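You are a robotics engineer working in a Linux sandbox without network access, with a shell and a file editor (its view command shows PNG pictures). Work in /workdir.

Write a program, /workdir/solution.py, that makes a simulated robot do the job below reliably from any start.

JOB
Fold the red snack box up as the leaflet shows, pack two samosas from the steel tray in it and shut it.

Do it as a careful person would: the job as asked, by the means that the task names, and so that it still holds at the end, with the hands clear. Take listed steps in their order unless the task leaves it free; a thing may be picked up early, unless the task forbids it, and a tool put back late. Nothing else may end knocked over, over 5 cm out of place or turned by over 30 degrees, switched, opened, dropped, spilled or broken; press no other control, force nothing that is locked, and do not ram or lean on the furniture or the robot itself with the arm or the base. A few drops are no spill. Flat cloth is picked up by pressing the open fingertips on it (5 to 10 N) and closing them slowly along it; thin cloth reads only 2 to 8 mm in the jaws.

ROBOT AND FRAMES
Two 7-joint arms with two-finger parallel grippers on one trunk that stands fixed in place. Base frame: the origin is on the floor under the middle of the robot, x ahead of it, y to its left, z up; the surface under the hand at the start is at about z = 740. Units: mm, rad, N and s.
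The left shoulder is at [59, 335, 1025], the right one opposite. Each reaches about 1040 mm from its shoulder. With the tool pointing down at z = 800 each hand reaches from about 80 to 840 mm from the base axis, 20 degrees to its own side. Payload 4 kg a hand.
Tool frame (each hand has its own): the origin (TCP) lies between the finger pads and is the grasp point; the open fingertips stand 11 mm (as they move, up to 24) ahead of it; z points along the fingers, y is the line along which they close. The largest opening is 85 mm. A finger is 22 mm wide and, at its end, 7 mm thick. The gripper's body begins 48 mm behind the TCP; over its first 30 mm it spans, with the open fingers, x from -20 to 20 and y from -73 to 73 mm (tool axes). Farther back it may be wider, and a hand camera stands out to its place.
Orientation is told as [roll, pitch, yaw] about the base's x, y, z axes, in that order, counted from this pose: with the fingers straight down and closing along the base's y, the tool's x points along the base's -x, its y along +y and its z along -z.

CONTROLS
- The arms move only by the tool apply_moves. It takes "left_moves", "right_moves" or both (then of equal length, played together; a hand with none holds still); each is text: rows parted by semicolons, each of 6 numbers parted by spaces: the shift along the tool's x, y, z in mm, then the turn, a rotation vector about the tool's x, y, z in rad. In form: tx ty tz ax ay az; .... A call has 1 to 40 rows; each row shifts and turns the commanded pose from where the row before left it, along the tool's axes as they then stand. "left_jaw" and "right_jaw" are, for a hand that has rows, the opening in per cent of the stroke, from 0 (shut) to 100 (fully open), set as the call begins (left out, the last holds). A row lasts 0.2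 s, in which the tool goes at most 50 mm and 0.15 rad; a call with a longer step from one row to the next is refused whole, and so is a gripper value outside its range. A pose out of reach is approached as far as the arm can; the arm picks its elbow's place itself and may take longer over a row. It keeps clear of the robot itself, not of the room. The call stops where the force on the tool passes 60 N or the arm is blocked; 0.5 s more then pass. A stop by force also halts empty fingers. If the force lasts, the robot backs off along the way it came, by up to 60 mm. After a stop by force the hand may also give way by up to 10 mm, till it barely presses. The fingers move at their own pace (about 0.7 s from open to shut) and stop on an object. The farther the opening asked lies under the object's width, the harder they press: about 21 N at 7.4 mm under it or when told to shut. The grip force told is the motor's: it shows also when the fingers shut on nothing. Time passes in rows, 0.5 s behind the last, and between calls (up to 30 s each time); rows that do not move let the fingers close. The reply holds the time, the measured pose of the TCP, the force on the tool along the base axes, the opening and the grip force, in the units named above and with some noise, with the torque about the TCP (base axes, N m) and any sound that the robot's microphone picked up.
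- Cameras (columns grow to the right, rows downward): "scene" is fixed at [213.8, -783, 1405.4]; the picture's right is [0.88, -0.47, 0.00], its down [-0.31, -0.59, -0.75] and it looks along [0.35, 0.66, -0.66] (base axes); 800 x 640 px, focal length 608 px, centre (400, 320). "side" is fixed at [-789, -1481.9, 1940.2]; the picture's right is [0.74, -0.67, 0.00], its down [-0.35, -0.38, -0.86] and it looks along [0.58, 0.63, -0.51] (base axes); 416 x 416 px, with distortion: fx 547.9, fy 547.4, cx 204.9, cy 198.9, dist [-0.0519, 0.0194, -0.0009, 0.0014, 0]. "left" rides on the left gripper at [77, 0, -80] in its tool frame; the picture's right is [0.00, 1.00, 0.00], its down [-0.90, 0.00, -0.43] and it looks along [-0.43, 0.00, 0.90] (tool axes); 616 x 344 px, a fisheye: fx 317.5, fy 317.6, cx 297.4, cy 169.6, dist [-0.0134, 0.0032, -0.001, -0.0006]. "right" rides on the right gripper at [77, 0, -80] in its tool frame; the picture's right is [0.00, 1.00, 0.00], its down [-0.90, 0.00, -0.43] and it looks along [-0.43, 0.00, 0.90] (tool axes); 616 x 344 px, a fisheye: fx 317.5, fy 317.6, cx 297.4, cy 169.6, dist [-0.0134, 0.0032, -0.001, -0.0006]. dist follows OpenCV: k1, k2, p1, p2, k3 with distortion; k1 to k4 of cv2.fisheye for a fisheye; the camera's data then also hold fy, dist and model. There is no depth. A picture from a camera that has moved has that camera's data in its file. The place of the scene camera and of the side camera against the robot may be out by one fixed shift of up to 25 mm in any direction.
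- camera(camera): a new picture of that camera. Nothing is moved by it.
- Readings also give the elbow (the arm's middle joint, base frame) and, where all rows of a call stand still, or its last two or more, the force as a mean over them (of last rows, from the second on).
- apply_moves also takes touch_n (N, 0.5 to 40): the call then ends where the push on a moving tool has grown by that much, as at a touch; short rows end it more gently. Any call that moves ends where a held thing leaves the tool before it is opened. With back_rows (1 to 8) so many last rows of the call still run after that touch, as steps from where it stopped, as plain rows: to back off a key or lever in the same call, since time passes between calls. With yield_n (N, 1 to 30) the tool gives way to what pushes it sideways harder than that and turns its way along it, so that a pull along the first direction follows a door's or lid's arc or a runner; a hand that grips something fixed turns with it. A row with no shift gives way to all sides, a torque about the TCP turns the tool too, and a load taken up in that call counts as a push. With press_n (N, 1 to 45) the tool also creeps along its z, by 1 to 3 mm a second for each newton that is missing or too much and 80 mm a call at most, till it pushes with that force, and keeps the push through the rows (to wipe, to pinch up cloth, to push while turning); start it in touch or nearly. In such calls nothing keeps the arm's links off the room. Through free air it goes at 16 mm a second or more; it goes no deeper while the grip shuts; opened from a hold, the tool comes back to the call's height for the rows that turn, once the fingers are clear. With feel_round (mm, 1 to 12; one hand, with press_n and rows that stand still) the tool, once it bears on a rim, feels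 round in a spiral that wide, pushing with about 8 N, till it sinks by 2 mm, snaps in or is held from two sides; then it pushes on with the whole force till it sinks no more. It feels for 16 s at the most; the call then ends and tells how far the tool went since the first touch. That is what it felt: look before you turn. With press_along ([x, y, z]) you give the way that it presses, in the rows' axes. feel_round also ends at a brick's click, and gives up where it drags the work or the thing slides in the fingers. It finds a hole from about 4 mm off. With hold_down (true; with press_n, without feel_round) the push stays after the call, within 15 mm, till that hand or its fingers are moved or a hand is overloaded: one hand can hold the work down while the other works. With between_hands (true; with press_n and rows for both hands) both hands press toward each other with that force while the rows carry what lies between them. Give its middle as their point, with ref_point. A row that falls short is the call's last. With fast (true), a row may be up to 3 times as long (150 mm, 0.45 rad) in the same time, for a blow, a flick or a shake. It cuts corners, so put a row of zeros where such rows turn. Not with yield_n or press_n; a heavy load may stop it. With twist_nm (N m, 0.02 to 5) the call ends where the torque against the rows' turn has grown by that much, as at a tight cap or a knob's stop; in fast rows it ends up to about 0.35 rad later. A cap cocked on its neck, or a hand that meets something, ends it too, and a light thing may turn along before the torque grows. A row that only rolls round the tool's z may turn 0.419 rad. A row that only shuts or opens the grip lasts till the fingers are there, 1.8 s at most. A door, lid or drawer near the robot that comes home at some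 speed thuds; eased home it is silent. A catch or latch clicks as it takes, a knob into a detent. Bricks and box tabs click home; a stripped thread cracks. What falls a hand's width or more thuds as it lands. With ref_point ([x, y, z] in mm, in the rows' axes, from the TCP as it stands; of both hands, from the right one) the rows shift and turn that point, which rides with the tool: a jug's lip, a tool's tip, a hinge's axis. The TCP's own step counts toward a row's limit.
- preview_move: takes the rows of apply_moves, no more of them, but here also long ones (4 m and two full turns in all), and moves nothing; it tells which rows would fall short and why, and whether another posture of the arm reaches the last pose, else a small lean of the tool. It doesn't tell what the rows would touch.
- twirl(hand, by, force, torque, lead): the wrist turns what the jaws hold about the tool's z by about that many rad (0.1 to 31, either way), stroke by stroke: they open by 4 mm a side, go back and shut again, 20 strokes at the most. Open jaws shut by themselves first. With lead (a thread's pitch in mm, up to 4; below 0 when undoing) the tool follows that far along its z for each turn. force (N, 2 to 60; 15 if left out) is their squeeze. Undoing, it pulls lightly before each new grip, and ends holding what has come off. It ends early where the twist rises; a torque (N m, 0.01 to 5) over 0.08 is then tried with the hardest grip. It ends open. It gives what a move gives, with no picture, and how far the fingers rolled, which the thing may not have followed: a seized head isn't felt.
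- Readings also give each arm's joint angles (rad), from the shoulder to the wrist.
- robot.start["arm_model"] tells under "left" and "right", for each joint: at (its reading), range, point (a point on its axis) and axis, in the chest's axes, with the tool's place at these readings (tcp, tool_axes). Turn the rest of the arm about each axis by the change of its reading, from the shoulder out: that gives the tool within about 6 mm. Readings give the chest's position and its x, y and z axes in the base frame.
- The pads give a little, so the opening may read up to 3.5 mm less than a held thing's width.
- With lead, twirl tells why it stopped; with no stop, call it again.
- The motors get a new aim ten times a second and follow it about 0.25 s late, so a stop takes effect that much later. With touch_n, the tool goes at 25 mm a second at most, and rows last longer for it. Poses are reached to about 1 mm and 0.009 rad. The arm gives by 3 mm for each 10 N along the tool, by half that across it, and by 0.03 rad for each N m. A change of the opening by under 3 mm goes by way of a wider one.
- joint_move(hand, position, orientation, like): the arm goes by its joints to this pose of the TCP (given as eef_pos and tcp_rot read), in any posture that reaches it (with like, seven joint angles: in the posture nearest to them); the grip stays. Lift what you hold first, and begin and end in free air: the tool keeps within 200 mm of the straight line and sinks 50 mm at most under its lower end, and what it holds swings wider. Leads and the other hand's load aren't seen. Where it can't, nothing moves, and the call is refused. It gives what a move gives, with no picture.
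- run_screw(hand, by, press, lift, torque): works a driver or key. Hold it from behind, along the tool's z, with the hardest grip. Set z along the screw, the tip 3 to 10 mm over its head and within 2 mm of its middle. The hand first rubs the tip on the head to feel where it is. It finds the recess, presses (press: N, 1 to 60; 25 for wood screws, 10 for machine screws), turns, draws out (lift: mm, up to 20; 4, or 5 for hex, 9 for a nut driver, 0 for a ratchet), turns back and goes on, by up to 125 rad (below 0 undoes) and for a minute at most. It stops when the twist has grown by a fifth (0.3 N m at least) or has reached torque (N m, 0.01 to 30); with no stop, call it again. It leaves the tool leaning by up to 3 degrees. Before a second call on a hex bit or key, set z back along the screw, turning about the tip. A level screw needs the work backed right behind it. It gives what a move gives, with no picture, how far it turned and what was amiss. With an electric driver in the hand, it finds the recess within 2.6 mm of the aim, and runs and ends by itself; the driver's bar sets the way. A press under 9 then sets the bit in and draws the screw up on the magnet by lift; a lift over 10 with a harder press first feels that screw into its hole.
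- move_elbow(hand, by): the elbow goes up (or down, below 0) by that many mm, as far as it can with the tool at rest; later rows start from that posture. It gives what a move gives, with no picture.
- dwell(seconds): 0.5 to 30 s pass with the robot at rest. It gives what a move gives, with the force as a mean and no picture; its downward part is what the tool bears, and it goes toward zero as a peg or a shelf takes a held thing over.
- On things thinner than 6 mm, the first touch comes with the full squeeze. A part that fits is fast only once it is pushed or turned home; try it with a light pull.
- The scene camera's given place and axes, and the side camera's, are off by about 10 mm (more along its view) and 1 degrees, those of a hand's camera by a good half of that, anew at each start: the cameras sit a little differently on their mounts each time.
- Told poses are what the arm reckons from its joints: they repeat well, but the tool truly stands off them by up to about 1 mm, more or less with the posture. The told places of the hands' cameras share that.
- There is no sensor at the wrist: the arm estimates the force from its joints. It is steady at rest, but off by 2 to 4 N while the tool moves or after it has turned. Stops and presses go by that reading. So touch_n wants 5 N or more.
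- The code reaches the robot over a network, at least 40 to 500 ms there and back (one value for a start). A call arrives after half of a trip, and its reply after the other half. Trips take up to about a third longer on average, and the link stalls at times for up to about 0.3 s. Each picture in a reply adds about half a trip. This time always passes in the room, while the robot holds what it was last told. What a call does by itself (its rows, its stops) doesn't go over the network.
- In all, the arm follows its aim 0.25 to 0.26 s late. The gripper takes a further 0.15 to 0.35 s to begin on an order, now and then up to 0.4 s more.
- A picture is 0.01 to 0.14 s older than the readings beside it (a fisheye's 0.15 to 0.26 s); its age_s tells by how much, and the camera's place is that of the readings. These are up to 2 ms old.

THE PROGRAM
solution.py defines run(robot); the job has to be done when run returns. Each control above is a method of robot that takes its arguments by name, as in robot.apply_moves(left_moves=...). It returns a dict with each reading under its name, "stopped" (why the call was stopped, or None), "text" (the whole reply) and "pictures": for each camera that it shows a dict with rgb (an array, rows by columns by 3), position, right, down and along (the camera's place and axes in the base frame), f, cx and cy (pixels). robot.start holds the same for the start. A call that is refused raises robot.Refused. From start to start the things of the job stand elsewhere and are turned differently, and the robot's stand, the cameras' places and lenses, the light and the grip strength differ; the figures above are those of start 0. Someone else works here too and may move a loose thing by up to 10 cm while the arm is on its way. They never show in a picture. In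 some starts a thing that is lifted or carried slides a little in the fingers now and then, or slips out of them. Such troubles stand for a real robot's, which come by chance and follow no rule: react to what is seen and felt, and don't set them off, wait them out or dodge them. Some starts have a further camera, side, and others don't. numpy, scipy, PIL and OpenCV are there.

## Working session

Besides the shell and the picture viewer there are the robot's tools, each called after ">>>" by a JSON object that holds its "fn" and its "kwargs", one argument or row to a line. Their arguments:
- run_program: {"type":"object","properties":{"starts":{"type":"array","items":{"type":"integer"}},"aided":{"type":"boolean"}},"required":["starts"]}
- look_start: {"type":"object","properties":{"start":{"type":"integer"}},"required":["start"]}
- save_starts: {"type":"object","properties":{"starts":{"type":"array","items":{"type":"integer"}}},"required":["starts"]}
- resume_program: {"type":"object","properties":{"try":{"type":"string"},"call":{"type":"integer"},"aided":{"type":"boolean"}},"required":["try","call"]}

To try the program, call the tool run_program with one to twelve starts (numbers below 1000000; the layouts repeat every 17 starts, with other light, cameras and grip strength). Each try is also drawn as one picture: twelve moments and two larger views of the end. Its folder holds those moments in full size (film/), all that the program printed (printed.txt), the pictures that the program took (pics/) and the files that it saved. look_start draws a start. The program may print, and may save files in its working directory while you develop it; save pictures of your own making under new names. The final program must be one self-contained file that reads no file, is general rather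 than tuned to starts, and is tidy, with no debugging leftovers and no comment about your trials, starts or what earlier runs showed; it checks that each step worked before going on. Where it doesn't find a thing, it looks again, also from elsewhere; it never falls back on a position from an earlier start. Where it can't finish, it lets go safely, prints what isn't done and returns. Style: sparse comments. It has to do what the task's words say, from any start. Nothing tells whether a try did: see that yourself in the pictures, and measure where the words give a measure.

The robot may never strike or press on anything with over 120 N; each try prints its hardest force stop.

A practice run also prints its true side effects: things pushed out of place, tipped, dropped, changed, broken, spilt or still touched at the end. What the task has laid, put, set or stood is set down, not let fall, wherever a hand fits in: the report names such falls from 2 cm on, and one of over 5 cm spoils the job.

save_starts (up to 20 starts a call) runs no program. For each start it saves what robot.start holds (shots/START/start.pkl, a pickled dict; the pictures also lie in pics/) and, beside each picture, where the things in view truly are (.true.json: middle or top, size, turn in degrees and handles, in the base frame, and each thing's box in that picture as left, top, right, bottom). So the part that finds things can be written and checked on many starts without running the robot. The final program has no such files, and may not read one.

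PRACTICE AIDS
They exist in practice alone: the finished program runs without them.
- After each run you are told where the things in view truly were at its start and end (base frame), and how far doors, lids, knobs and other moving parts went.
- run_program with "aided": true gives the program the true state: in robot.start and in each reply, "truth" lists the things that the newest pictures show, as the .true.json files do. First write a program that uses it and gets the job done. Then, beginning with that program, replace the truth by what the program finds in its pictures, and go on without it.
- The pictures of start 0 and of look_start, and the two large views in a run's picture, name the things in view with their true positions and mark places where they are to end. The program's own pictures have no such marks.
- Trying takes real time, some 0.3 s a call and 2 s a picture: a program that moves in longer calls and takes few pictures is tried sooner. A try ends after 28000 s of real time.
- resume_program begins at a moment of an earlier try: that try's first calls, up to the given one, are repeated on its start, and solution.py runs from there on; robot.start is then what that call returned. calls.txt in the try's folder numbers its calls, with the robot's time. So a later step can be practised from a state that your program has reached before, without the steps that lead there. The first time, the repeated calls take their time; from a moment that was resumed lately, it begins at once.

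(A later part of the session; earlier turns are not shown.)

```bash
cd /workdir; cat src/f_job.py
```

```text
# ---------------------------------------------------------------- the whole job

SURVEY = {RIGHT: (((0, -130), 250, 100), ((50, -80), 250, 180), ((0, -40), 250, 260), ((0, -100), 130, 180)),
          LEFT: (((0, 0), 250, 100), ((50, 40), 250, 180), ((0, 60), 250, 250), ((0, 100), 130, 180))}
FLAT = np.r_[40, 40, 10, np.full(len(STATE) - 3, 0.05)]
LONG_FIT = (20, 20, 12, 8, 5, 4, 4, 4)
MIDDLE = -80
PADS = (0, 0, 14)


def find_blank(views):
    middle = Box(np.r_[450, -150, np.zeros(len(STATE) - 2)])
    return search_box(views, middle, np.array((252, 300)), range(-66, 67, 6))


def survey(rig):
    """Finds the flat blank and calibrates the cameras on it. Returns the hands' views."""
    views = [View(camera, rig.robot.start['pictures'][camera], rig.reading) for camera in rig.mounts]
    for hand in HANDS:
        rig.straighten(hand, parked(hand))
    for _ in range(3):
        rig.wait(0.5)
        rig.box = find_blank(views + [rig.view('scene')])[0]
        views = []
        for hand, spots in SURVEY.items():
            for point, height, yaw in spots:
                rig.travel(hand, rig.viewpoint(hand, point, height, yaw - rig.box['turn']), jaw=OPEN)
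                rig.wait(0.5)
                views.append(rig.view(hand))
            rig.travel(hand, parked(hand))
        fit = max((Fit(views, box, FLAT, rig.mounts, True, LONG_FIT) for box in find_blank(views)), key=Fit.score)
        if min(Fit([view], fit.box, FLAT / 100, fit.mounts, spans=(4,)).support() for view in views) > 0.6:
            break
        views = views[-3:]
    else:
        raise Failed('the flat box was not found')
    rig.box, rig.mounts = fit.box, fit.mounts
    return [view.mount(rig.mounts[view.camera]) for view in views]


def free_table(box, views):
    """A function that tells, for places of the blank, how far it stays from all but bare table."""
    cell = 4
    area = table_grid(box.origin[:2], (480, 640), cell)
    free = np.uint8(box.cast(box.origin + (0, 0, 1e5), area.reshape(-1, 3))[1].reshape(area.shape[:2]) >= 0)
    free = cv2.dilate(free, np.ones((5, 5), np.uint8))
    for view in views:
        wood = np.uint8((view.sample(bare_wood(view), area - (0, 0, CARD)) > 0.5) & ~view.hidden(area))
        free |= cv2.morphologyEx(wood, cv2.MORPH_OPEN, np.ones((3, 3), np.uint8))
    free = cv2.morphologyEx(free, cv2.MORPH_CLOSE, np.ones((2, 2), np.uint8))
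    edge = np.argmax(free.mean(0) > 0.25)
    free[:, max(edge - 4, 0):edge + 2] = 1  # the table's near edge needs less room than things do
    space = cell * cv2.distanceTransform(np.pad(free, 1), cv2.DIST_L2, 5)[1:-1, 1:-1]
    rim = np.vstack([panel.marks[::4, :2] for panel in PANELS.values()])

    def clearance(places):
        c, s = unit(places[:, 2:])
        x = places[:, :1] + c * rim[:, 0] - s * rim[:, 1] - area[0, 0, 0]
        y = places[:, 1:2] + s * rim[:, 0] + c * rim[:, 1] - area[0, 0, 1]
        return space[np.clip(y / cell + 0.5, 0, space.shape[0] - 1).astype(int),
                     np.clip(x / cell + 0.5, 0, space.shape[1] - 1).astype(int)].min(1)

    return clearance


def pushed(box, pushes):
    """Places of the blank after pushes, each a shift across its length and a turn about its middle."""
    shift, turn = pushes.T
    middle = box.world((0, MIDDLE, 0))[:2, None] + shift * unit(box['turn'] + turn / 2)
    return np.r_[middle - MIDDLE * unit(box['turn'] + turn + 90), [box['turn'] + turn]].T


def best_push(box, clearance):
    """The push over free table that lays the blank best for both arms; zero if it lies well."""
    pushes = np.stack(np.meshgrid(np.arange(-220, 221, 4), np.arange(-44, 45, 2)), -1).reshape(-1, 2)
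    places, effort = pushed(box, pushes), np.abs(pushes) @ (1, 4)
    x, _, turn = places.T
    cost = (((x - 435 + 1.8 * turn) / 22) ** 2 + ((turn + 6) / 9) ** 2
            + (np.maximum(40 - clearance(places), 0) / 9) ** 2 + 1.5 * (effort > 0) + effort / 400)
    least = min(12, clearance(box.values[None, :3])[0] - 4)
    return next(push for push in pushes[np.argsort(cost)]
                if clearance(pushed(box, np.linspace((0, 0), push, 12))).min() >= least)


def push_blank(rig, push):
    """Each hand sets its shut fingers on the table beside the blank and pushes at the edge."""
    edges = {LEFT: (SIDE_U + WALL, 50), RIGHT: (WING_U + 41, -240)}
    sides = {hand: 1 if push[0] < push[1] * DEG * (v - MIDDLE) else -1 for hand, (_, v) in edges.items()}
    rows = int(max(np.abs(push) @ (1, 3) / 8, 6))
    boxes = [Box(np.r_[p, rig.box.values[3:]]) for p in pushed(rig.box, np.linspace((0, 0), push, rows))]

    def at(hand, slant, box, h=0, clear=0):
        s, (u, v) = sides[hand], edges[hand]
        R = box.axes @ attitude(90, -s * slant) @ DOWN
        first, point = (b.world(((u + clear) * s, v, h)) for b in (boxes[0], box))
        # The near edge may lie flush with the table's: there the fingers sink only after the first bit.
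        sink = np.interp(np.linalg.norm(point - first) + 20 * (s > 0), (8, 18), (-1, 1 + slant / 10))
        return point - (0, 0, sink) - R @ (0, 7 * s, 24.2), R

    slants = {hand: rig.easiest(hand, (8, 15, 25, 35), lambda k: [at(hand, k, boxes[i]) for i in (0, -1)])
              for hand in HANDS}
    for hand in HANDS:
        rig.travel(hand, at(hand, slants[hand], boxes[0], 130, -40), jaw=0)
    if rig.look() > 4:
        return
    for hand, slant in slants.items():
        rig.move(hand, *[at(hand, slant, boxes[0], h, 5) for h in (60, 10, 0)])
    rig.play({hand: [at(hand, slant, box) for box in boxes] + [
        at(hand, slant, boxes[-1], *up) for up in ((0, 0), (2, 3), (14, 4), (50, 0), (90, -10))]
        for hand, slant in slants.items()})
    rig.box = boxes[-1]
    for hand in HANDS:
        rig.home(hand)
    rig.look()


def make_room(rig, views):
    clearance = free_table(rig.box, views)
    for _ in range(4):
        push = best_push(rig.box, clearance)
        if not push.any():
            break
        try:
            push_blank(rig, push)
        except Blocked:
            retreat(rig)
            rig.inspect({}, ())
    for hand in HANDS:
        rig.home(hand)


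def samosas_seen(rig, centre, half=400, cell=2.5):
    rig.wait(0.5)
    return find_samosas(rig.view(LEFT), centre, half, cell)


def corners(rig, samosa):
    middle, angle = samosa
    return rig.box.local([np.r_[middle + (2 * SAMOSA - 2) * unit(angle + k), TABLE] for k in (0, 120, 240)])[:, :2]


def packed(rig, samosa):
    """It lies in the box, clear of where the wings and the flap come down."""
    u, v = corners(rig, samosa).T
    return np.abs(u).max() < 82 and v.min() > -86 and v.max() < 72


def in_box(rig, samosa):
    return np.abs(corners(rig, samosa).mean(0)).max() < 95


def look_in_box(rig):
    rig.travel(LEFT, rig.viewpoint(LEFT, (-30, 30), 170), jaw=OPEN)
    rig.look()
    return [s for s in samosas_seen(rig, rig.box.origin[:2], 130, 1.5) if in_box(rig, s)]


def find_loose_samosa(rig):
    for point in ((0, 300), (-120, 420), (120, 420), (-150, 100), (150, 100)):
        rig.travel(LEFT, rig.viewpoint(LEFT, point, 230), jaw=OPEN)
        for samosa in samosas_seen(rig, rig.box.world((*point, 0))[:2]):
            if not in_box(rig, samosa):
                return samosa
    raise Failed('no further samosa was found')


def samosa_grip(rig, samosa, others, height):
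    """A pose with one pad at a tip and the other at the side opposite, the fingers clear of other things."""
    def cost(angle):
        fingers = np.array([samosa[0] + r * unit(angle) for r in (52, -35)])
        clear = [np.linalg.norm(fingers - middle, axis=1).min() - 45 for middle, _ in others]
        u, v = np.abs(rig.box.local(np.c_[fingers, (0, 0)])[:, :2]).T
        clear += list(np.abs(np.maximum(u - SIDE_U, v - EAR_V)) - 25)
        return abs(angle % 180 - 90) / 30 - min(min(clear), 18)

    def pose(tilt, h):
        R = rz(angle % 180 + 90) @ ry(tilt) @ DOWN
        return np.r_[samosa[0] + (SAMOSA / 2 - 1) * unit(angle), TABLE + h] - R @ PADS, R

    angle = min(samosa[1] + np.array((0, 120, 240)), key=cost)
    return pose(rig.easiest(LEFT, (0, 10, -10, 20, -20), lambda k: [pose(k, 12), pose(k, 106)]), height)


def pick_samosa(rig, samosa):
    """Looks from close by till two sightings agree, and grips the samosa. True if it is held."""
    others = []
    for _ in range(4):
        rig.travel(LEFT, samosa_grip(rig, samosa, others, 106), jaw=76)
        before, seen = samosa[0], samosas_seen(rig, samosa[0], 180, 1)
        if not seen:
            return False
        samosa, *others = sorted(seen, key=lambda s: np.linalg.norm(s[0] - before))
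        if np.linalg.norm(samosa[0] - before) < 6:
            rig.travel(LEFT, samosa_grip(rig, samosa, others, 56))
            if rig.move(LEFT, samosa_grip(rig, samosa, others, 12), step=5, touch_n=8):
                return False
            rig.jaw(LEFT, 50, 6)
            rig.shift(LEFT, (0, 0, 30), step=10)
            return rig.opening(LEFT) > 51
    return False


def place_samosa(rig, place):
    """Carries the samosa low over the table, over the front wall, and sets it down."""
    slant = rig.easiest(LEFT, (0, -10, -20), lambda k: [rig.at((*place, 12), attitude(180, k), PADS)])

    def over(*point):
        return rig.at(point, attitude(180, slant), PADS)

    with suppress(Unseen):
        rig.look()
    u, v, _ = rig.tip(LEFT, PADS)
    way = [over(u, 190, 44), over(u, 150, 76)] if v > 190 else [rig.shifted(LEFT, (0, 0, 34))]
    try:
        rig.move(LEFT, *way, over(*place, 76), step=25)
        if rig.opening(LEFT) > 51 and not rig.move(LEFT, over(*place, 31), step=5, touch_n=12):
            rig.move(LEFT, over(*place, 11), step=3, touch_n=8)
    except Blocked:
        rig.shift(LEFT, (0, 0, 11 - rig.tip(LEFT, PADS)[2]), step=3, touch_n=8)
    rig.jaw(LEFT, 68)


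def pack_samosas(rig, extra):
    for _ in range(6):
        inside = look_in_box(rig)
        good = [corners(rig, s).mean(0) for s in inside if packed(rig, s)]
        rig.packed = len(good)
        if rig.packed >= 2:
            break
        samosa = next((s for s in inside if not packed(rig, s)), None) or find_loose_samosa(rig)
        if pick_samosa(rig, samosa):
            places = [(38, -6), (-38, -6)]
            place_samosa(rig, max(places, key=lambda p: min([np.linalg.norm(g - p) for g in good], default=0)))
        rig.shift(LEFT, (0, 0, 80), step=20)
    rig.home(LEFT)


def bent(name, angle):
    return lambda rig: rig.box[name] > angle


def front_rolled(rig):
    return rig.box['front'] > 30 and rig.box['top'] + rig.box['inner'] > 45


def front_locked(rig):
    """Seen folded down, and both tabs were heard or it has been pressed home twice."""
    return rig.box['top'] + rig.box['inner'] > 155 and (rig.clicks >= 2 or rig.tries > 1)


def lid_shut(rig):
    return rig.box['back'] > 80 and rig.box['back'] + rig.box['lid'] > 175


# Expected are the angles that the step should leave, others what else may come of it.
Step = namedtuple('Step', 'name act done expected others')


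def crease(name, act, panel, least, expected, others):
    return Step(name, act, bent(panel, least), {panel: expected}, [{panel: angle} for angle in others])


def plan():
    sides, ends = {1: 'far', -1: 'near'}, {1: 'front', -1: 'back'}
    fronts = [dict(front=f, top=t, inner=i) for f in (0, 30, 50, 70) for t, i in ((0, 0), (20, 5), (27, 38), (35, 70))]
    for s in (-1, 1):
        yield crease(f'raise the {sides[s]} side', partial(fold_side, s=s), ('side', s), 72, 82, (0, 20, 40, 60, 105))
    for e, least, expected in ((-1, 82, 90), (1, 70, 80)):
        for s in (1, -1):
            yield crease(f'turn the {sides[s]} {ends[e]} ear in', partial(fold_ear, s=s, e=e), ('ear', s, e),
                         least, expected, (0, 20, 40, 60, 110))
    yield Step('roll the front wall', fold_front, front_rolled, dict(front=50, top=27, inner=38), fronts)
    yield Step('lock the front wall', lock_front, front_locked, LOCKED, fronts[8:])
    yield Step('raise the back wall', fold_back, bent('back', 33), dict(back=45, lid=30),
               [dict(back=b, lid=k) for b in (0, 20, 35, 55) for k in (0, 20, 35, 50, 70)])
    for s in (1, -1):
        yield crease(f'bend the {sides[s]} wing', partial(roll_wing, s=s), ('wing', s), 52, 68, (0, 20, 45, 90))
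    for s in (-1, 1):
        yield crease(f'crease the {sides[s]} wing', partial(pinch_wing, s=s), ('wing', s), 82, 96, (68, 82, 115))
    yield Step('bend the flap', roll_flap, bent('flap', 40), dict(back=37, lid=33, flap=53),
               [dict(flap=angle) for angle in (0, 25, 75)])
    yield Step('pack two samosas', pack_samosas, lambda rig: rig.packed >= 2, {}, [])
    yield Step('shut the lid', shut_lid, lid_shut, dict(back=88, lid=92, flap=87),
               [dict(back=b, lid=k, flap=55) for b in (50, 70, 85) for k in (40, 60, 80)])


def retreat(rig):
    """Lets go of everything and takes the hands clear, first the one that moved last."""
    hands = sorted(HANDS, key=lambda hand: hand != rig.mover)
    for hand in hands:
        if hand != rig.holder:
            rig.sync(hand)
            with suppress(Blocked):
                if rig.opening(hand) > 1.5:
                    rig.jaw(hand, rig.opening(hand) + 45)
                rig.move(hand, (rig.aim[hand][0] - 60 * rig.aim[hand][1][:, 2], rig.aim[hand][1]), step=10)
    for hand in hands:
        rig.home(hand)


def perform(rig, step):
    """Tries the step, each time a little harder, till the pictures show it done."""
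    rig.tries = 0
    for _ in range(7):
        if step.done(rig) or rig.tries == 4:
            break
        try:
            step.act(rig, min(3 * rig.tries, 6))
        except Moved:
            retreat(rig)
            rig.inspect({}, ())
            continue
        except Blocked:
            retreat(rig)
        rig.tries += 1
        rig.inspect(step.expected, step.others)
    if not step.done(rig):
        raise Failed('could not ' + step.name)


def run(robot):
    rig = Rig(robot)
    steps = list(plan())
    try:
        make_room(rig, survey(rig))
        while steps:
            perform(rig, steps[0])
            steps.pop(0)
        print('The box is folded, holds two samosas and is shut.')
    except (Failed, Blocked, robot.Refused) as trouble:
        if rig.box is not None:
            with suppress(Blocked, robot.Refused):
                retreat(rig)
        print('Stopped: %s. Not done: %s.' % (trouble, ', '.join(step.name for step in steps)))
```

```bash
cd /workdir; cat src/c_vision.py; cat mk.py
```

```text
# ---------------------------------------------------------------- seeing

SHOULDER = {LEFT: np.array([60.0, 330, 1025]), RIGHT: np.array([60.0, -330, 1025])}
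UPPER_ARM, FOREARM, WRIST = 421.0, 314.4, 309.5


def tool_pose(reading, hand):
    R = Rotation.from_euler('xyz', reading[hand + '_tcp_rot']).as_matrix() @ DOWN
    return np.array(reading[hand + '_eef_pos'], float), R


def tip_length(opening):
    return float(np.interp(opening, (15, 30, 45, 60, 75, 85), (24.2, 23.4, 21.7, 18.9, 14.7, 11)))


def hand_spheres(pose, opening, whole=True):
    """The hand as rows of x, y, z, radius; without whole, only the fingers."""
    half, tip = opening / 2, tip_length(opening)
    balls = [(0, s * y, z, r) for s in (1, -1) for y, z, r in (
        (half + 3, tip - 8, 12), (half + 3, tip - 22, 12), (half + 5, tip - 36, 14),
        (0.7 * half + 18, tip - 54, 20), (0.3 * half + 40, -62, 22))]
    if whole:
        balls += [(0, 0, z, 44) for z in range(-85, -330, -45)]
        balls += [(80, 0, -95, 32), (-42, 0, -113, 28), (50, 22, -180, 28), (50, -22, -180, 28)]
    balls = np.array(balls, float)
    return np.c_[pose[0] + balls[:, :3] @ pose[1].T, balls[:, 3]]


def robot_spheres(reading, camera):
    """What of the robot may stand in the way of that camera."""
    parts = []
    for hand in HANDS:
        p, R = pose = tool_pose(reading, hand)
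        parts.append(hand_spheres(pose, reading[hand + '_opening'], hand != camera))
        if hand != camera:
            elbow = reading[hand + '_elbow']
            links = np.r_[np.linspace(p - WRIST * R[:, 2], elbow, 8), np.linspace(elbow, SHOULDER[hand], 9)]
            parts.append(np.c_[links, np.full(len(links), 55)])
    return np.vstack(parts)


def balanced(rgb):
    """Logarithms of red, green and blue, with the camera's colour cast taken out."""
    colour = np.log(cv2.GaussianBlur(rgb.astype(np.float32), (0, 0), 0.7) + 8)
    bright = colour[colour.min(-1) > 4.4]
    warmth = bright[:, 0] - bright[:, 2]
    counts, bins = np.histogram(warmth, 25, (-0.24, 0.26))
    grey = bright[np.abs(warmth - bins[counts.argmax()] - 0.01) < 0.03]
    return cv2.split(colour - np.median(grey, 0) if len(grey) else colour)


class View:
    """One picture. A mount is the camera's true shift and turn in its own axes."""

    def __init__(self, camera, picture, reading):
        self.camera, self.picture = camera, picture
        self.told = np.array([picture[k] for k in ('right', 'down', 'along')], float).T
        self.pixel = 1 / picture['f']
        self.spheres = robot_spheres(reading, camera)
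        r, g, b = balanced(picture['rgb'])
        self.warmth, self.redness, self.yellowness = r - b, r - g, g - b
        self.maps = {GREY: np.clip(1 - self.warmth / 0.5, 0, 1.5),
                     RED: np.clip((self.redness - 0.22) / 0.7, 0, 1.2)}
        self.mount(np.zeros(6))

    def mount(self, mount):
        self.eye = np.array(self.picture['position'], float) + self.told @ mount[:3]
        self.axes = self.told @ Rotation.from_rotvec(mount[3:] * DEG).as_matrix()
        return self

    def project(self, points):
        c = self.picture
        x, y, z = np.moveaxis((points - self.eye) @ self.axes, -1, 0)
        if c.get('model') == 'fisheye':
            r = np.hypot(x, y) + 1e-9
            t = np.arctan2(r, z)
            scale = t * np.polyval(np.r_[c['dist'][3::-1], 1], t * t) / r
            a, b = x * scale, y * scale
            ahead = t < 1.05
        else:
            a, b = x / np.maximum(z, 1), y / np.maximum(z, 1)
            ahead = (z > 1) & (a * a + b * b < 1.5)
            if 'dist' in c:
                k1, k2, p1, p2, k3 = c['dist']
                r2 = a * a + b * b
                scale = np.polyval((k3, k2, k1, 1), r2)
                a, b = (a * scale + 2 * p1 * a * b + p2 * (r2 + 2 * a * a),
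                        b * scale + 2 * p2 * a * b + p1 * (r2 + 2 * b * b))
        col, row = c['cx'] + c['f'] * a, c['cy'] + c.get('fy', c['f']) * b
        return np.where(ahead, col, -9).astype(np.float32), row.astype(np.float32)

    def sample(self, image, points):
        """Values of image at a two-dimensional array of points; nan outside the picture."""
        return cv2.remap(image, *self.project(points), cv2.INTER_LINEAR, borderValue=np.nan)

    def hidden(self, points):
        rays, centres = points - self.eye, self.spheres[:, :3] - self.eye
        along = normed(rays) @ centres.T
        inside = dot(centres, centres) - along ** 2 < (self.spheres[:, 3] + 3) ** 2
        return (inside & (along > 0) & (along < np.linalg.norm(rays, axis=-1)[..., None] + 10)).any(-1)

    def match(self, box):
        """How well the picture's colours bear out the box, counted over a fan of rays."""
        a, b = np.meshgrid(np.arange(-54, 54, 0.8) * DEG, np.arange(-31, 31, 0.8) * DEG)
        off_axis = np.hypot(a, b)
        shrink = np.sinc(off_axis / np.pi)
        points = self.eye + 400 * np.stack([a * shrink, b * shrink, np.cos(off_axis)], -1) @ self.axes.T
        grey, red = (self.sample(self.maps[tone], points) for tone in (GREY, RED))
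        shown = np.isfinite(grey) & ~self.hidden(points)
        colour = box.cast(self.eye, points[shown])[0]
        return (np.where(red[shown] > 0.5, 1, -1)[colour == RED].sum()
                + np.where(grey[shown] > 0.5, 0.5, -1)[colour == GREY].sum())

    def edges(self, box, span):
        """Expected border points and how many pixels off each is found; nan where it is not."""
        points, across, owner, colour = box.outline(self.eye, self.pixel)
        steps = np.arange(-span - 3, span + 4)
        lines = points[:, None] + steps[:, None] * across[:, None]
        profile = np.zeros(lines.shape[:2], np.float32)
        for tone in (GREY, RED):
            if (colour == tone).any():
                profile[colour == tone] = self.sample(self.maps[tone], lines[colour == tone])
        keep = np.isfinite(profile[:, span:span + 7]).all(1) & ~self.hidden(points)
        points, across, owner, p = points[keep], across[keep], owner[keep], profile[keep]
        inside = (p[:, :-6] + p[:, 1:-5] + p[:, 2:-4]) / 3
        outside = (p[:, 4:-2] + p[:, 5:-1] + p[:, 6:]) / 3
        drop = np.nan_to_num(np.where(inside > 0.5, inside - outside, 0))
        best = np.argmax(np.minimum(drop, 0.6) + 0.3 * drop - 0.2 * (steps[3:-3] / span) ** 2, 1)
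        rows = np.arange(len(p))[:, None]
        window = best[:, None] + np.arange(7)
        fall = np.maximum(-np.diff(np.nan_to_num(p[rows, window]), axis=1), 0) ** 2
        offset = steps[best + 3] + fall @ np.arange(-2.5, 3) / (fall.sum(1) + 1e-9)
        found = drop[rows[:, 0], best] > 0.3
        found &= ~self.hidden(points + offset[:, None] * across)
        return points, across, owner, np.where(found, offset, np.nan)


class Fit:
    """Moves the box model, and with calibrate the camera mounts, onto the borders seen."""

    def __init__(self, views, box, spread, mounts, calibrate=False, spans=(20, 12, 8, 5, 4, 4)):
        cameras = sorted({v.camera for v in views}) if calibrate else []
        self.mounts = dict(mounts)
        start = np.r_[box.values, np.ravel([mounts[c] for c in cameras])]
        prior = 1 / np.r_[spread, (6, 6, 15, 0.7, 0.7, 0.7) * len(cameras)] ** 2
        x, n = start.copy(), len(STATE)
        for span in spans:
            J, error = self.measure(views, Box(x[:n]), span, cameras)
            found = np.isfinite(error)
            J, e, step = J[found], error[found], np.zeros(len(x))
            for scale in np.geomspace(span / 2, max(span / 8, 0.8), 4):
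                w = 0.25 / (1 + ((e - J @ step) / scale) ** 2) ** 2
                H = J.T @ (J * w[:, None]) + np.diag(prior)
                step = np.linalg.solve(H, J.T @ (w * e) + prior * (start - x))
            x += step
            for k, c in enumerate(cameras):
                self.mounts[c] = x[n + 6 * k:n + 6 * k + 6]
        self.box = Box(x[:n])
        self.expected, self.agreeing = len(error), np.sum(np.abs(e - J @ step) < 2)

    def measure(self, views, box, span, cameras):
        creases = [(R @ PANELS[k].axis, t + R @ PANELS[k].point) for k, (R, t) in box.frames.items()]
        axes, pivots = np.array(creases).transpose(1, 0, 2)
        axes[0], pivots[0] = (0, 0, 1), box.origin
        parts = []
        for view in views:
            points, across, owner, offset = view.mount(self.mounts[view.camera]).edges(box, span)
            grad = across / dot(across, across)[:, None]
            turns = dot(np.cross(points[:, None] - pivots, grad[:, None]), axes) * DEG * CARRIES.T[owner]
            own = -np.c_[grad @ view.axes, np.cross(points - view.eye, grad) @ view.axes * DEG]
            J = np.hstack([grad[:, :2], turns] + [own * (c == view.camera) for c in cameras])
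            parts.append((J, offset))
        return [np.concatenate(part) for part in zip(*parts)]

    def support(self):
        """Share of the expected border that was seen."""
        return self.agreeing / max(self.expected, 1)

    def score(self):
        return self.agreeing - 0.5 * self.expected


def table_grid(centre, half, cell):
    x, y = np.meshgrid(*[np.arange(c - r, c + r + 1, cell) for c, r in zip(centre, half)])
    return np.stack([x, y, np.full(x.shape, TABLE + CARD)], -1)


def search_box(views, box, half, turns, cell=6):
    """The best few places of the box, as it is folded, within half of where it is thought to be."""
    reach = np.array((420, 420))
    area = table_grid(box.origin[:2], reach + half, cell)
    patch = table_grid(box.origin[:2], reach, cell)
    kernel = np.ones((7, 7), np.uint8)
    images = []
    for view in views:
        shown = ~view.hidden(area)
        grey, red = (np.minimum(view.sample(view.maps[tone], area), 1) for tone in (GREY, RED))
        wood = 1 - np.maximum(grey, red)
        images.append([np.nan_to_num(m - 0.5) * shown.astype(np.float32) for m in (wood, grey, red)])
    places = []
    for turn in turns:
        turned, total = box.changed({'turn': turn}), 0
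        for view, maps in zip(views, images):
            colour, owner = (a.reshape(patch.shape[:2]) for a in turned.cast(view.eye, patch.reshape(-1, 3)))
            body = (owner >= 0).astype(np.uint8)
            masks = (2.0 * (cv2.dilate(body, kernel) - body), colour == GREY, colour == RED)
            total += sum(cv2.matchTemplate(m, k.astype(np.float32), cv2.TM_CCORR) for m, k in zip(maps, masks))
        row, col = np.unravel_index(total.argmax(), total.shape)
        x, y = box.origin[:2] - half + cell * np.array((col, row))
        places.append((total.max(), turned.changed({'x': x, 'y': y})))
    return [place for _, place in sorted(places, key=lambda p: -p[0])[:3]]


def bare_wood(view):
    return ((view.warmth > 0.25) & (view.redness < 0.42) & (view.yellowness > 0.12)
            & (view.yellowness < 0.52)).astype(np.float32)


SAMOSA = 19.5


def find_samosas(view, centre, half, cell):
    """Yellow triangles as (middle, direction of one tip), the clearest first."""
    wood = bare_wood(view) > 0
    wood = np.median(view.yellowness[wood]) if wood.mean() > 0.05 else 0.27
    area = table_grid(centre, (half, half), cell)
    image = np.minimum(*[view.sample(view.yellowness, area + (0, 0, h)) for h in (2, 19)]) - wood
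    image = np.where(np.isnan(image) | view.hidden(area), 0, np.clip(image, -0.15, 0.25)).astype(np.float32)
    spots = table_grid((0, 0), np.full(2, cell * np.ceil(48 / cell)), cell)[..., :2]
    scores = []
    for angle in range(0, 120, 5):
        sides = spots @ np.array([-unit(angle + k) for k in (0, 120, 240)]).T - SAMOSA
        out = sides.max(-1)
        near = np.linalg.norm(spots, axis=-1) < 34
        masks = [near & (out < -1), near & (out < 0) & (out > -4)]
        masks += [near & (sides[..., k] == out) & (out > 0) & (out < 5) for k in range(3)]
        body, rim, *around = [cv2.filter2D(image, -1, np.float32(m / m.sum())) for m in masks]
        clear = (body > 0.05) & (rim - np.max(around, 0) > 0.04)
        scores.append(np.where(clear, rim - np.mean(around, 0), 0))
    scores, found = np.array(scores), []
    while scores.max() > 0.07:
        k, row, col = np.unravel_index(scores.argmax(), scores.shape)
        found.append((area[row, col, :2], 5 * k))
        scores[:, np.linalg.norm(area - area[row, col], axis=-1) < 40] = 0
    return found


#!/usr/bin/env python3
"""mk.py final | mk.py [last] | mk.py RUN STEP [last]  (prints the call to resume from)"""
import sys,glob,base64,re,py_compile
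src=''.join(open(f).read() for f in sorted(glob.glob('/workdir/src/*.py')))
a=sys.argv[1:]
if a!=['final']:
    saved,first,call=None,0,0
    if len(a)>=2:
        run=sorted(glob.glob('/workdir/runs/%s*'%a[0]),key=len)[0]; first=int(a[1]); a=a[2:]
        saved=base64.b64encode(open(run+'/state%02d.pkl'%first,'rb').read()).decode()
        call=int(re.search(r'STEP %d call (\d+)'%first,open(run+'/log.txt').read())[1]); print('resume',run.split('/')[-1],call)
    src+=open('/workdir/dev/debug.py').read()+'SAVED,FIRST,LAST,CALL=%r,%d,%d,%d\n'%(saved,first,int(a[0]) if a else 99,call)
open('/workdir/solution.py','w').write(src); py_compile.compile('/workdir/solution.py',doraise=True)
```

```bash
cd /workdir; ls runs/070_start1011 runs/070_start1011/film; ls runs/070_start1011/pics | grep png | tr '\n' ' '; sed -n 235,305p runs/070_start1011/calls.txt | tr '\n' ';'; cat dev/debug.py
```

```text
runs/070_start1011:
calls.txt
film
film.png
pics
printed.txt
solution.py

runs/070_start1011/film:
00_0s.png
01_24s.png
02_63s.png
03_96s.png
04_123s.png
05_157s.png
06_226s.png
07_284s.png
08_356s.png
09_440s.png
10_607s.png
11_710s.png
000_left.png 000_right.png 000_scene.png 000_side.png 006_scene.png 010_right.png 014_right.png 017_right.png 021_right.png 026_left.png 030_left.png 033_left.png 037_left.png 044_left.png 046_right.png 055_left.png 056_right.png 069_left.png 070_right.png 085_right.png 089_left.png 090_right.png 099_left.png 100_right.png 115_right.png 118_left.png 119_right.png 129_left.png 130_right.png 137_right.png 140_left.png 141_right.png 145_left.png 146_right.png 153_right.png 156_left.png 157_right.png 168_left.png 169_right.png 176_left.png 179_left.png 180_right.png 183_left.png 184_right.png 191_left.png 195_left.png 196_right.png 199_left.png 200_right.png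 214_left.png 217_left.png 218_right.png 221_left.png 222_right.png 253_left.png 254_right.png 258_left.png 259_right.png 264_left.png 265_right.png 274_left.png 275_right.png 290_right.png 294_left.png 295_right.png 303_left.png 304_right.png 315_left.png 316_right.png 320_left.png 321_right.png 330_left.png 331_right.png 341_left.png 342_right.png 347_left.png 348_right.png 356_left.png 357_right.png 368_left.png 369_right.png 373_left.png 374_right.png 382_left.png 383_right.png 394_left.png 395_right.png 399_left.png 400_right.png 235 481.0 s camera;236 483.4 s apply_moves;237 485.9 s apply_moves;238 488.1 s apply_moves;239 490.4 s apply_moves;240 492.2 s apply_moves;241 495.3 s apply_moves;242 497.5 s apply_moves;243 500.7 s apply_moves;244 506.3 s dwell;245 508.4 s apply_moves;246 511.3 s apply_moves;247 514.5 s apply_moves;248 515.6 s dwell;249 515.6 s camera;250 518.7 s apply_moves;251 519.7 s dwell;252 519.8 s camera;253 520.0 s camera;254 525.5 s apply_moves;255 527.1 s apply_moves;256 529.7 s apply_moves;257 531.7 s apply_moves;258 534.6 s apply_moves;259 537.0 s apply_moves;260 538.0 s dwell;261 538.1 s camera;262 538.3 s camera;263 542.8 s apply_moves;264 543.5 s apply_moves;265 545.5 s apply_moves;266 546.3 s apply_moves;267 547.1 s apply_moves;268 549.5 s apply_moves;269 551.7 s apply_moves;270 554.5 s apply_moves;271 555.5 s dwell;272 555.6 s camera;273 555.8 s camera;274 559.0 s apply_moves;275 562.2 s apply_moves;276 563.2 s dwell;277 563.3 s camera;278 563.5 s camera;279 568.8 s apply_moves;280 571.5 s apply_moves;281 573.5 s apply_moves;282 576.4 s apply_moves;283 579.3 s apply_moves;284 581.7 s apply_moves;285 582.7 s dwell;286 582.8 s camera;287 582.9 s camera;288 587.0 s apply_moves;289 587.8 s apply_moves;290 589.7 s apply_moves;291 590.5 s apply_moves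;292 591.3 s apply_moves;293 593.8 s apply_moves;294 596.0 s apply_moves;295 598.8 s apply_moves;296 599.9 s dwell;297 599.9 s camera;298 600.1 s camera;299 602.9 s apply_moves;300 606.1 s apply_moves;301 607.2 s dwell;302 607.2 s camera;303 607.4 s camera;304 612.8 s apply_moves;305 615.3 s apply_moves;

# ================= dev only
import pickle as _pk, base64 as _b64, traceback as _tb
np.set_printoptions(precision=1, suppress=True, linewidth=200)
_TN={'left side':('side',1),'right side':('side',-1),'left front ear':('ear',1,1),'right front ear':('ear',-1,1),'left back ear':('ear',1,-1),'right back ear':('ear',-1,-1),'front wall':'front','wall top':'top','inner wall':'inner','back wall':'back','lid':'lid','left lid wing':('wing',1),'right lid wing':('wing',-1),'lid flap':'flap'}
_SH=dict(zip(_TN.values(),'Sf Sn Eff Efn Ebf Ebn F T I B Lid Wf Wn Tk'.split()))
_GEO={'back wall':(0,-91.6),'front wall':(0,91.6),'left side':(96.5,0),'right side':(-96.5,0)}
class _G: n=0; truth={}; other=[]; views=[]; log=None; looks=0; rig=None; pose=None
def _out(*a):
    _G.log.write(' '.join(map(str,a))+'\n'); _G.log.flush()
def _take(r):
    if 'truth' not in r: return
    T={t['name'][14:]:t for t in r['truth'] if t['name'].startswith('red snack')}
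    _G.other=[t for t in r['truth'] if not t['name'].startswith('red snack')]
    for k,t in T.items():
        if k in _TN: _G.truth[_TN[k]]=t['now']
    if '' in T:
        A=np.array([(0,0)]+[_GEO[k] for k in _GEO if k in T],float); P=np.array([T['']['centre'][:2]]+[T[k]['pivot'][:2] for k in _GEO if k in T],float)
        a=A-A.mean(0);p=P-P.mean(0)
        th=np.arctan2((a[:,0]*p[:,1]-a[:,1]*p[:,0]).sum(),(a*p).sum())/DEG if len(A)>2 else T['']['yaw']%360-180
        _G.pose=np.r_[P.mean(0)-rz(th)[:2,:2]@A.mean(0),th]; _G.tilt=T['']['tilt']
class _Proxy:
    def __init__(s,r): s.r=r; s.start=r.start; s.Refused=r.Refused; _take(r.start)
    def __getattr__(s,k):
        def f(**kw):
            _G.n+=1; old=dict(_G.truth); r=getattr(s.r,k)(**kw); _take(r); g=_G.rig
            msg=[l[:160] for l in r['text'].split('\n') if not l.startswith(('t:','left_','right_','chest','left joints','right joints','taken','stops so far')) and 'as much as was asked' not in l]
            if k!='camera' and g.box is not None:
                h=LEFT if 'left_moves' in kw or kw.get('hand')==LEFT else RIGHT if 'right_moves' in kw or kw.get('hand')==RIGHT else _G.hand
                _G.hand=h; p,R=tool_pose(r,h); fr=_tb.extract_stack(); who=[x for x in fr if x.name not in ('f','play','move','shift','jaw','travel','wait','note','<lambda>')][-1]
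                ch=' '.join('%s=%.0f'%(_SH[q],v) for q,v in _G.truth.items() if abs(v-old.get(q,0))>0.7)
                d='' if _G.pose is None else 'box%s%s'%(np.r_[g.box.local(np.r_[_G.pose[:2],0])[:2],_G.pose[2]-g.box['turn']],' tilt%s'%_G.tilt if _G.tilt else '')
                _out('  #%d %s:%d %s%s F%s o%.0f'%(_G.n,who.name,who.lineno,h[0],g.box.local(p+R@(0,0,tip_length(r[h+'_opening']))).round(),(np.array(r[h+'_contact_force'])@g.box.axes).round(),r[h+'_opening']),ch,d,*msg,k if k=='joint_move' else '')
            elif msg: _out('  #%d'%_G.n,*msg)
            return r
        return f
_G.hand=RIGHT
def _report(rig,tag):
    b=rig.box; s='LOOK #%d %s'%(_G.n,tag)
    if _G.pose is not None: s+=' err%s'%(b.values[:3]-_G.pose)
    s+=' '+' '.join('%s=%.0f%s'%(_SH[k],b[k],'(%.0f)'%_G.truth[k] if k in _G.truth and abs(_G.truth[k]-b[k])>2.5 else '') for k in _SH if abs(b[k])>3 or abs(_G.truth.get(k,0))>3)
    for f in _G.fits:
        if f.box is rig.box: s+=' sup %.2f/%d'%(f.support(),f.agreeing)
    _G.fits=[]
    _out(s)
_G.fits=[]; _fi=Fit.__init__
def _f(s,*a,**k): _fi(s,*a,**k); _G.fits.append(s)
Fit.__init__=_f
_view=Rig.view
def _v(s,c):
    v=_view(s,c); _G.views.append((c,v.picture,{k:x for k,x in s.reading.items() if k not in('pictures','truth','arm_model')})); return v
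Rig.view=_v
def _dump(rig,**kw):
    _pk.dump(dict(views=_G.views,mounts=rig.mounts,box=rig.box.values,truth=dict(_G.truth),pose=_G.pose,other=_G.other,**kw),open('look%03d.pkl'%_G.n,'wb')); _G.views=[]
_look=Rig.look
def _l(s,expected=None,others=(),views=()):
    before=s.box.values
    try: return _look(s,expected,others,views)
    finally: _dump(s,before=before,expected=expected,others=others); _report(s,'*' if expected else '')
Rig.look=_l
_survey=survey
def survey(rig):
    try: return _survey(rig)
    finally: _dump(rig); _report(rig,'survey %s'%rig.box.values[:3]); _out(rig.mounts)
_handy=best_push
def best_push(box,c):
    p=_handy(box,c); q=pushed(box,p[None]); _out('PLACE',box.values[:3],p,q[0],c(np.r_[box.values[None,:3],q])); return p
_seen=samosas_seen
def samosas_seen(rig,*a,**k):
    r=_seen(rig,*a,**k); _dump(rig,args=a)
    _out('SAMOSAS #%d'%_G.n,[(p,q) for p,q in r],'true',[(np.array(t['centre'])+np.r_[8.6*unit(t['yaw']-90),0],(t['yaw']+90)%120,t['tilt']) for t in _G.other if t['name']=='samosa']); return r
_retreat=retreat
def retreat(rig):
    _out('RETREAT',_tb.format_exc().strip().split('\n')[-1]); print('retreat at',_G.n); _retreat(rig)
_perform=perform
def perform(rig,e):
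    k=[x.name for x in plan()].index(e.name)
    if k<FIRST: return
    if k>LAST: return
    _pk.dump({q:(v.values if q=='box' else v) for q,v in vars(rig).items() if q not in('robot','fit','reading')},open('state%02d.pkl'%k,'wb'))
    _out('STEP %d call %d %s t=%.0f'%(k,_G.n,e.name,rig.reading['t']))
    def wrapped(*a):
        if a[-1]: _out('RETRY',k); print('retry',e.name,a[1:])
        return e.act(*a)
    _perform(rig,e._replace(act=wrapped))
_init=Rig.__init__
def _i(s,robot):
    if 'left_eef_pos' not in robot.start: robot.start=robot.dwell(seconds=0.5)
    _init(s,robot); _G.rig=s
    if SAVED:
        vars(s).update(_pk.loads(_b64.b64decode(SAVED))); s.box=Box(s.box)
Rig.__init__=_i
_run=run
def run(robot):
    global survey,make_room
    _G.log=open('log.txt','w'); _G.n=CALL; p=_Proxy(robot); _G.rig=type('x',(),dict(box=None))
    if SAVED: survey=make_room=lambda *a:None
    _run(p); _out('END',_G.n,{_SH[k]:v for k,v in _G.truth.items()})
```

```bash
cd /workdir; sed -n 205,256p runs/070_start1011/calls.txt | tr '\n' ';'; python3 -c "
from PIL import Image
import glob
fs=['253_left','254_right','258_left','259_right','264_left','265_right','274_left','275_right','290_right','294_left','295_right','303_left']
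W=Image.new('RGB',(616*2,344*6))
for i,f in enumerate(fs):
    W.paste(Image.open('runs/070_start1011/pics/%s.png'%f),(616*(i%2),344*(i//2)))
W.save('/tmp/m.png')
"
```

```text
205 431.3 s apply_moves;206 433.1 s apply_moves;207 434.5 s apply_moves;208 439.1 s dwell;209 440.2 s apply_moves;210 444.8 s apply_moves;211 447.3 s apply_moves;212 449.5 s apply_moves;213 450.5 s dwell;214 450.6 s camera;215 450.8 s camera;216 454.0 s apply_moves;217 457.2 s apply_moves;218 458.2 s dwell;219 458.3 s camera;220 458.4 s camera;221 464.5 s apply_moves;222 466.9 s apply_moves;223 468.0 s dwell;224 468.1 s camera;225 468.2 s camera;226 469.3 s apply_moves;227 471.3 s apply_moves;228 472.5 s apply_moves;229 474.4 s apply_moves;230 475.6 s apply_moves;231 477.6 s apply_moves;232 479.8 s apply_moves;233 480.8 s dwell;234 480.9 s camera;235 481.0 s camera;236 483.4 s apply_moves;237 485.9 s apply_moves;238 488.1 s apply_moves;239 490.4 s apply_moves;240 492.2 s apply_moves;241 495.3 s apply_moves;242 497.5 s apply_moves;243 500.7 s apply_moves;244 506.3 s dwell;245 508.4 s apply_moves;246 511.3 s apply_moves;247 514.5 s apply_moves;248 515.6 s dwell;249 515.6 s camera;250 518.7 s apply_moves;251 519.7 s dwell;252 519.8 s camera;253 520.0 s camera;254 525.5 s apply_moves;255 527.1 s apply_moves;256 529.7 s apply_moves;
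```

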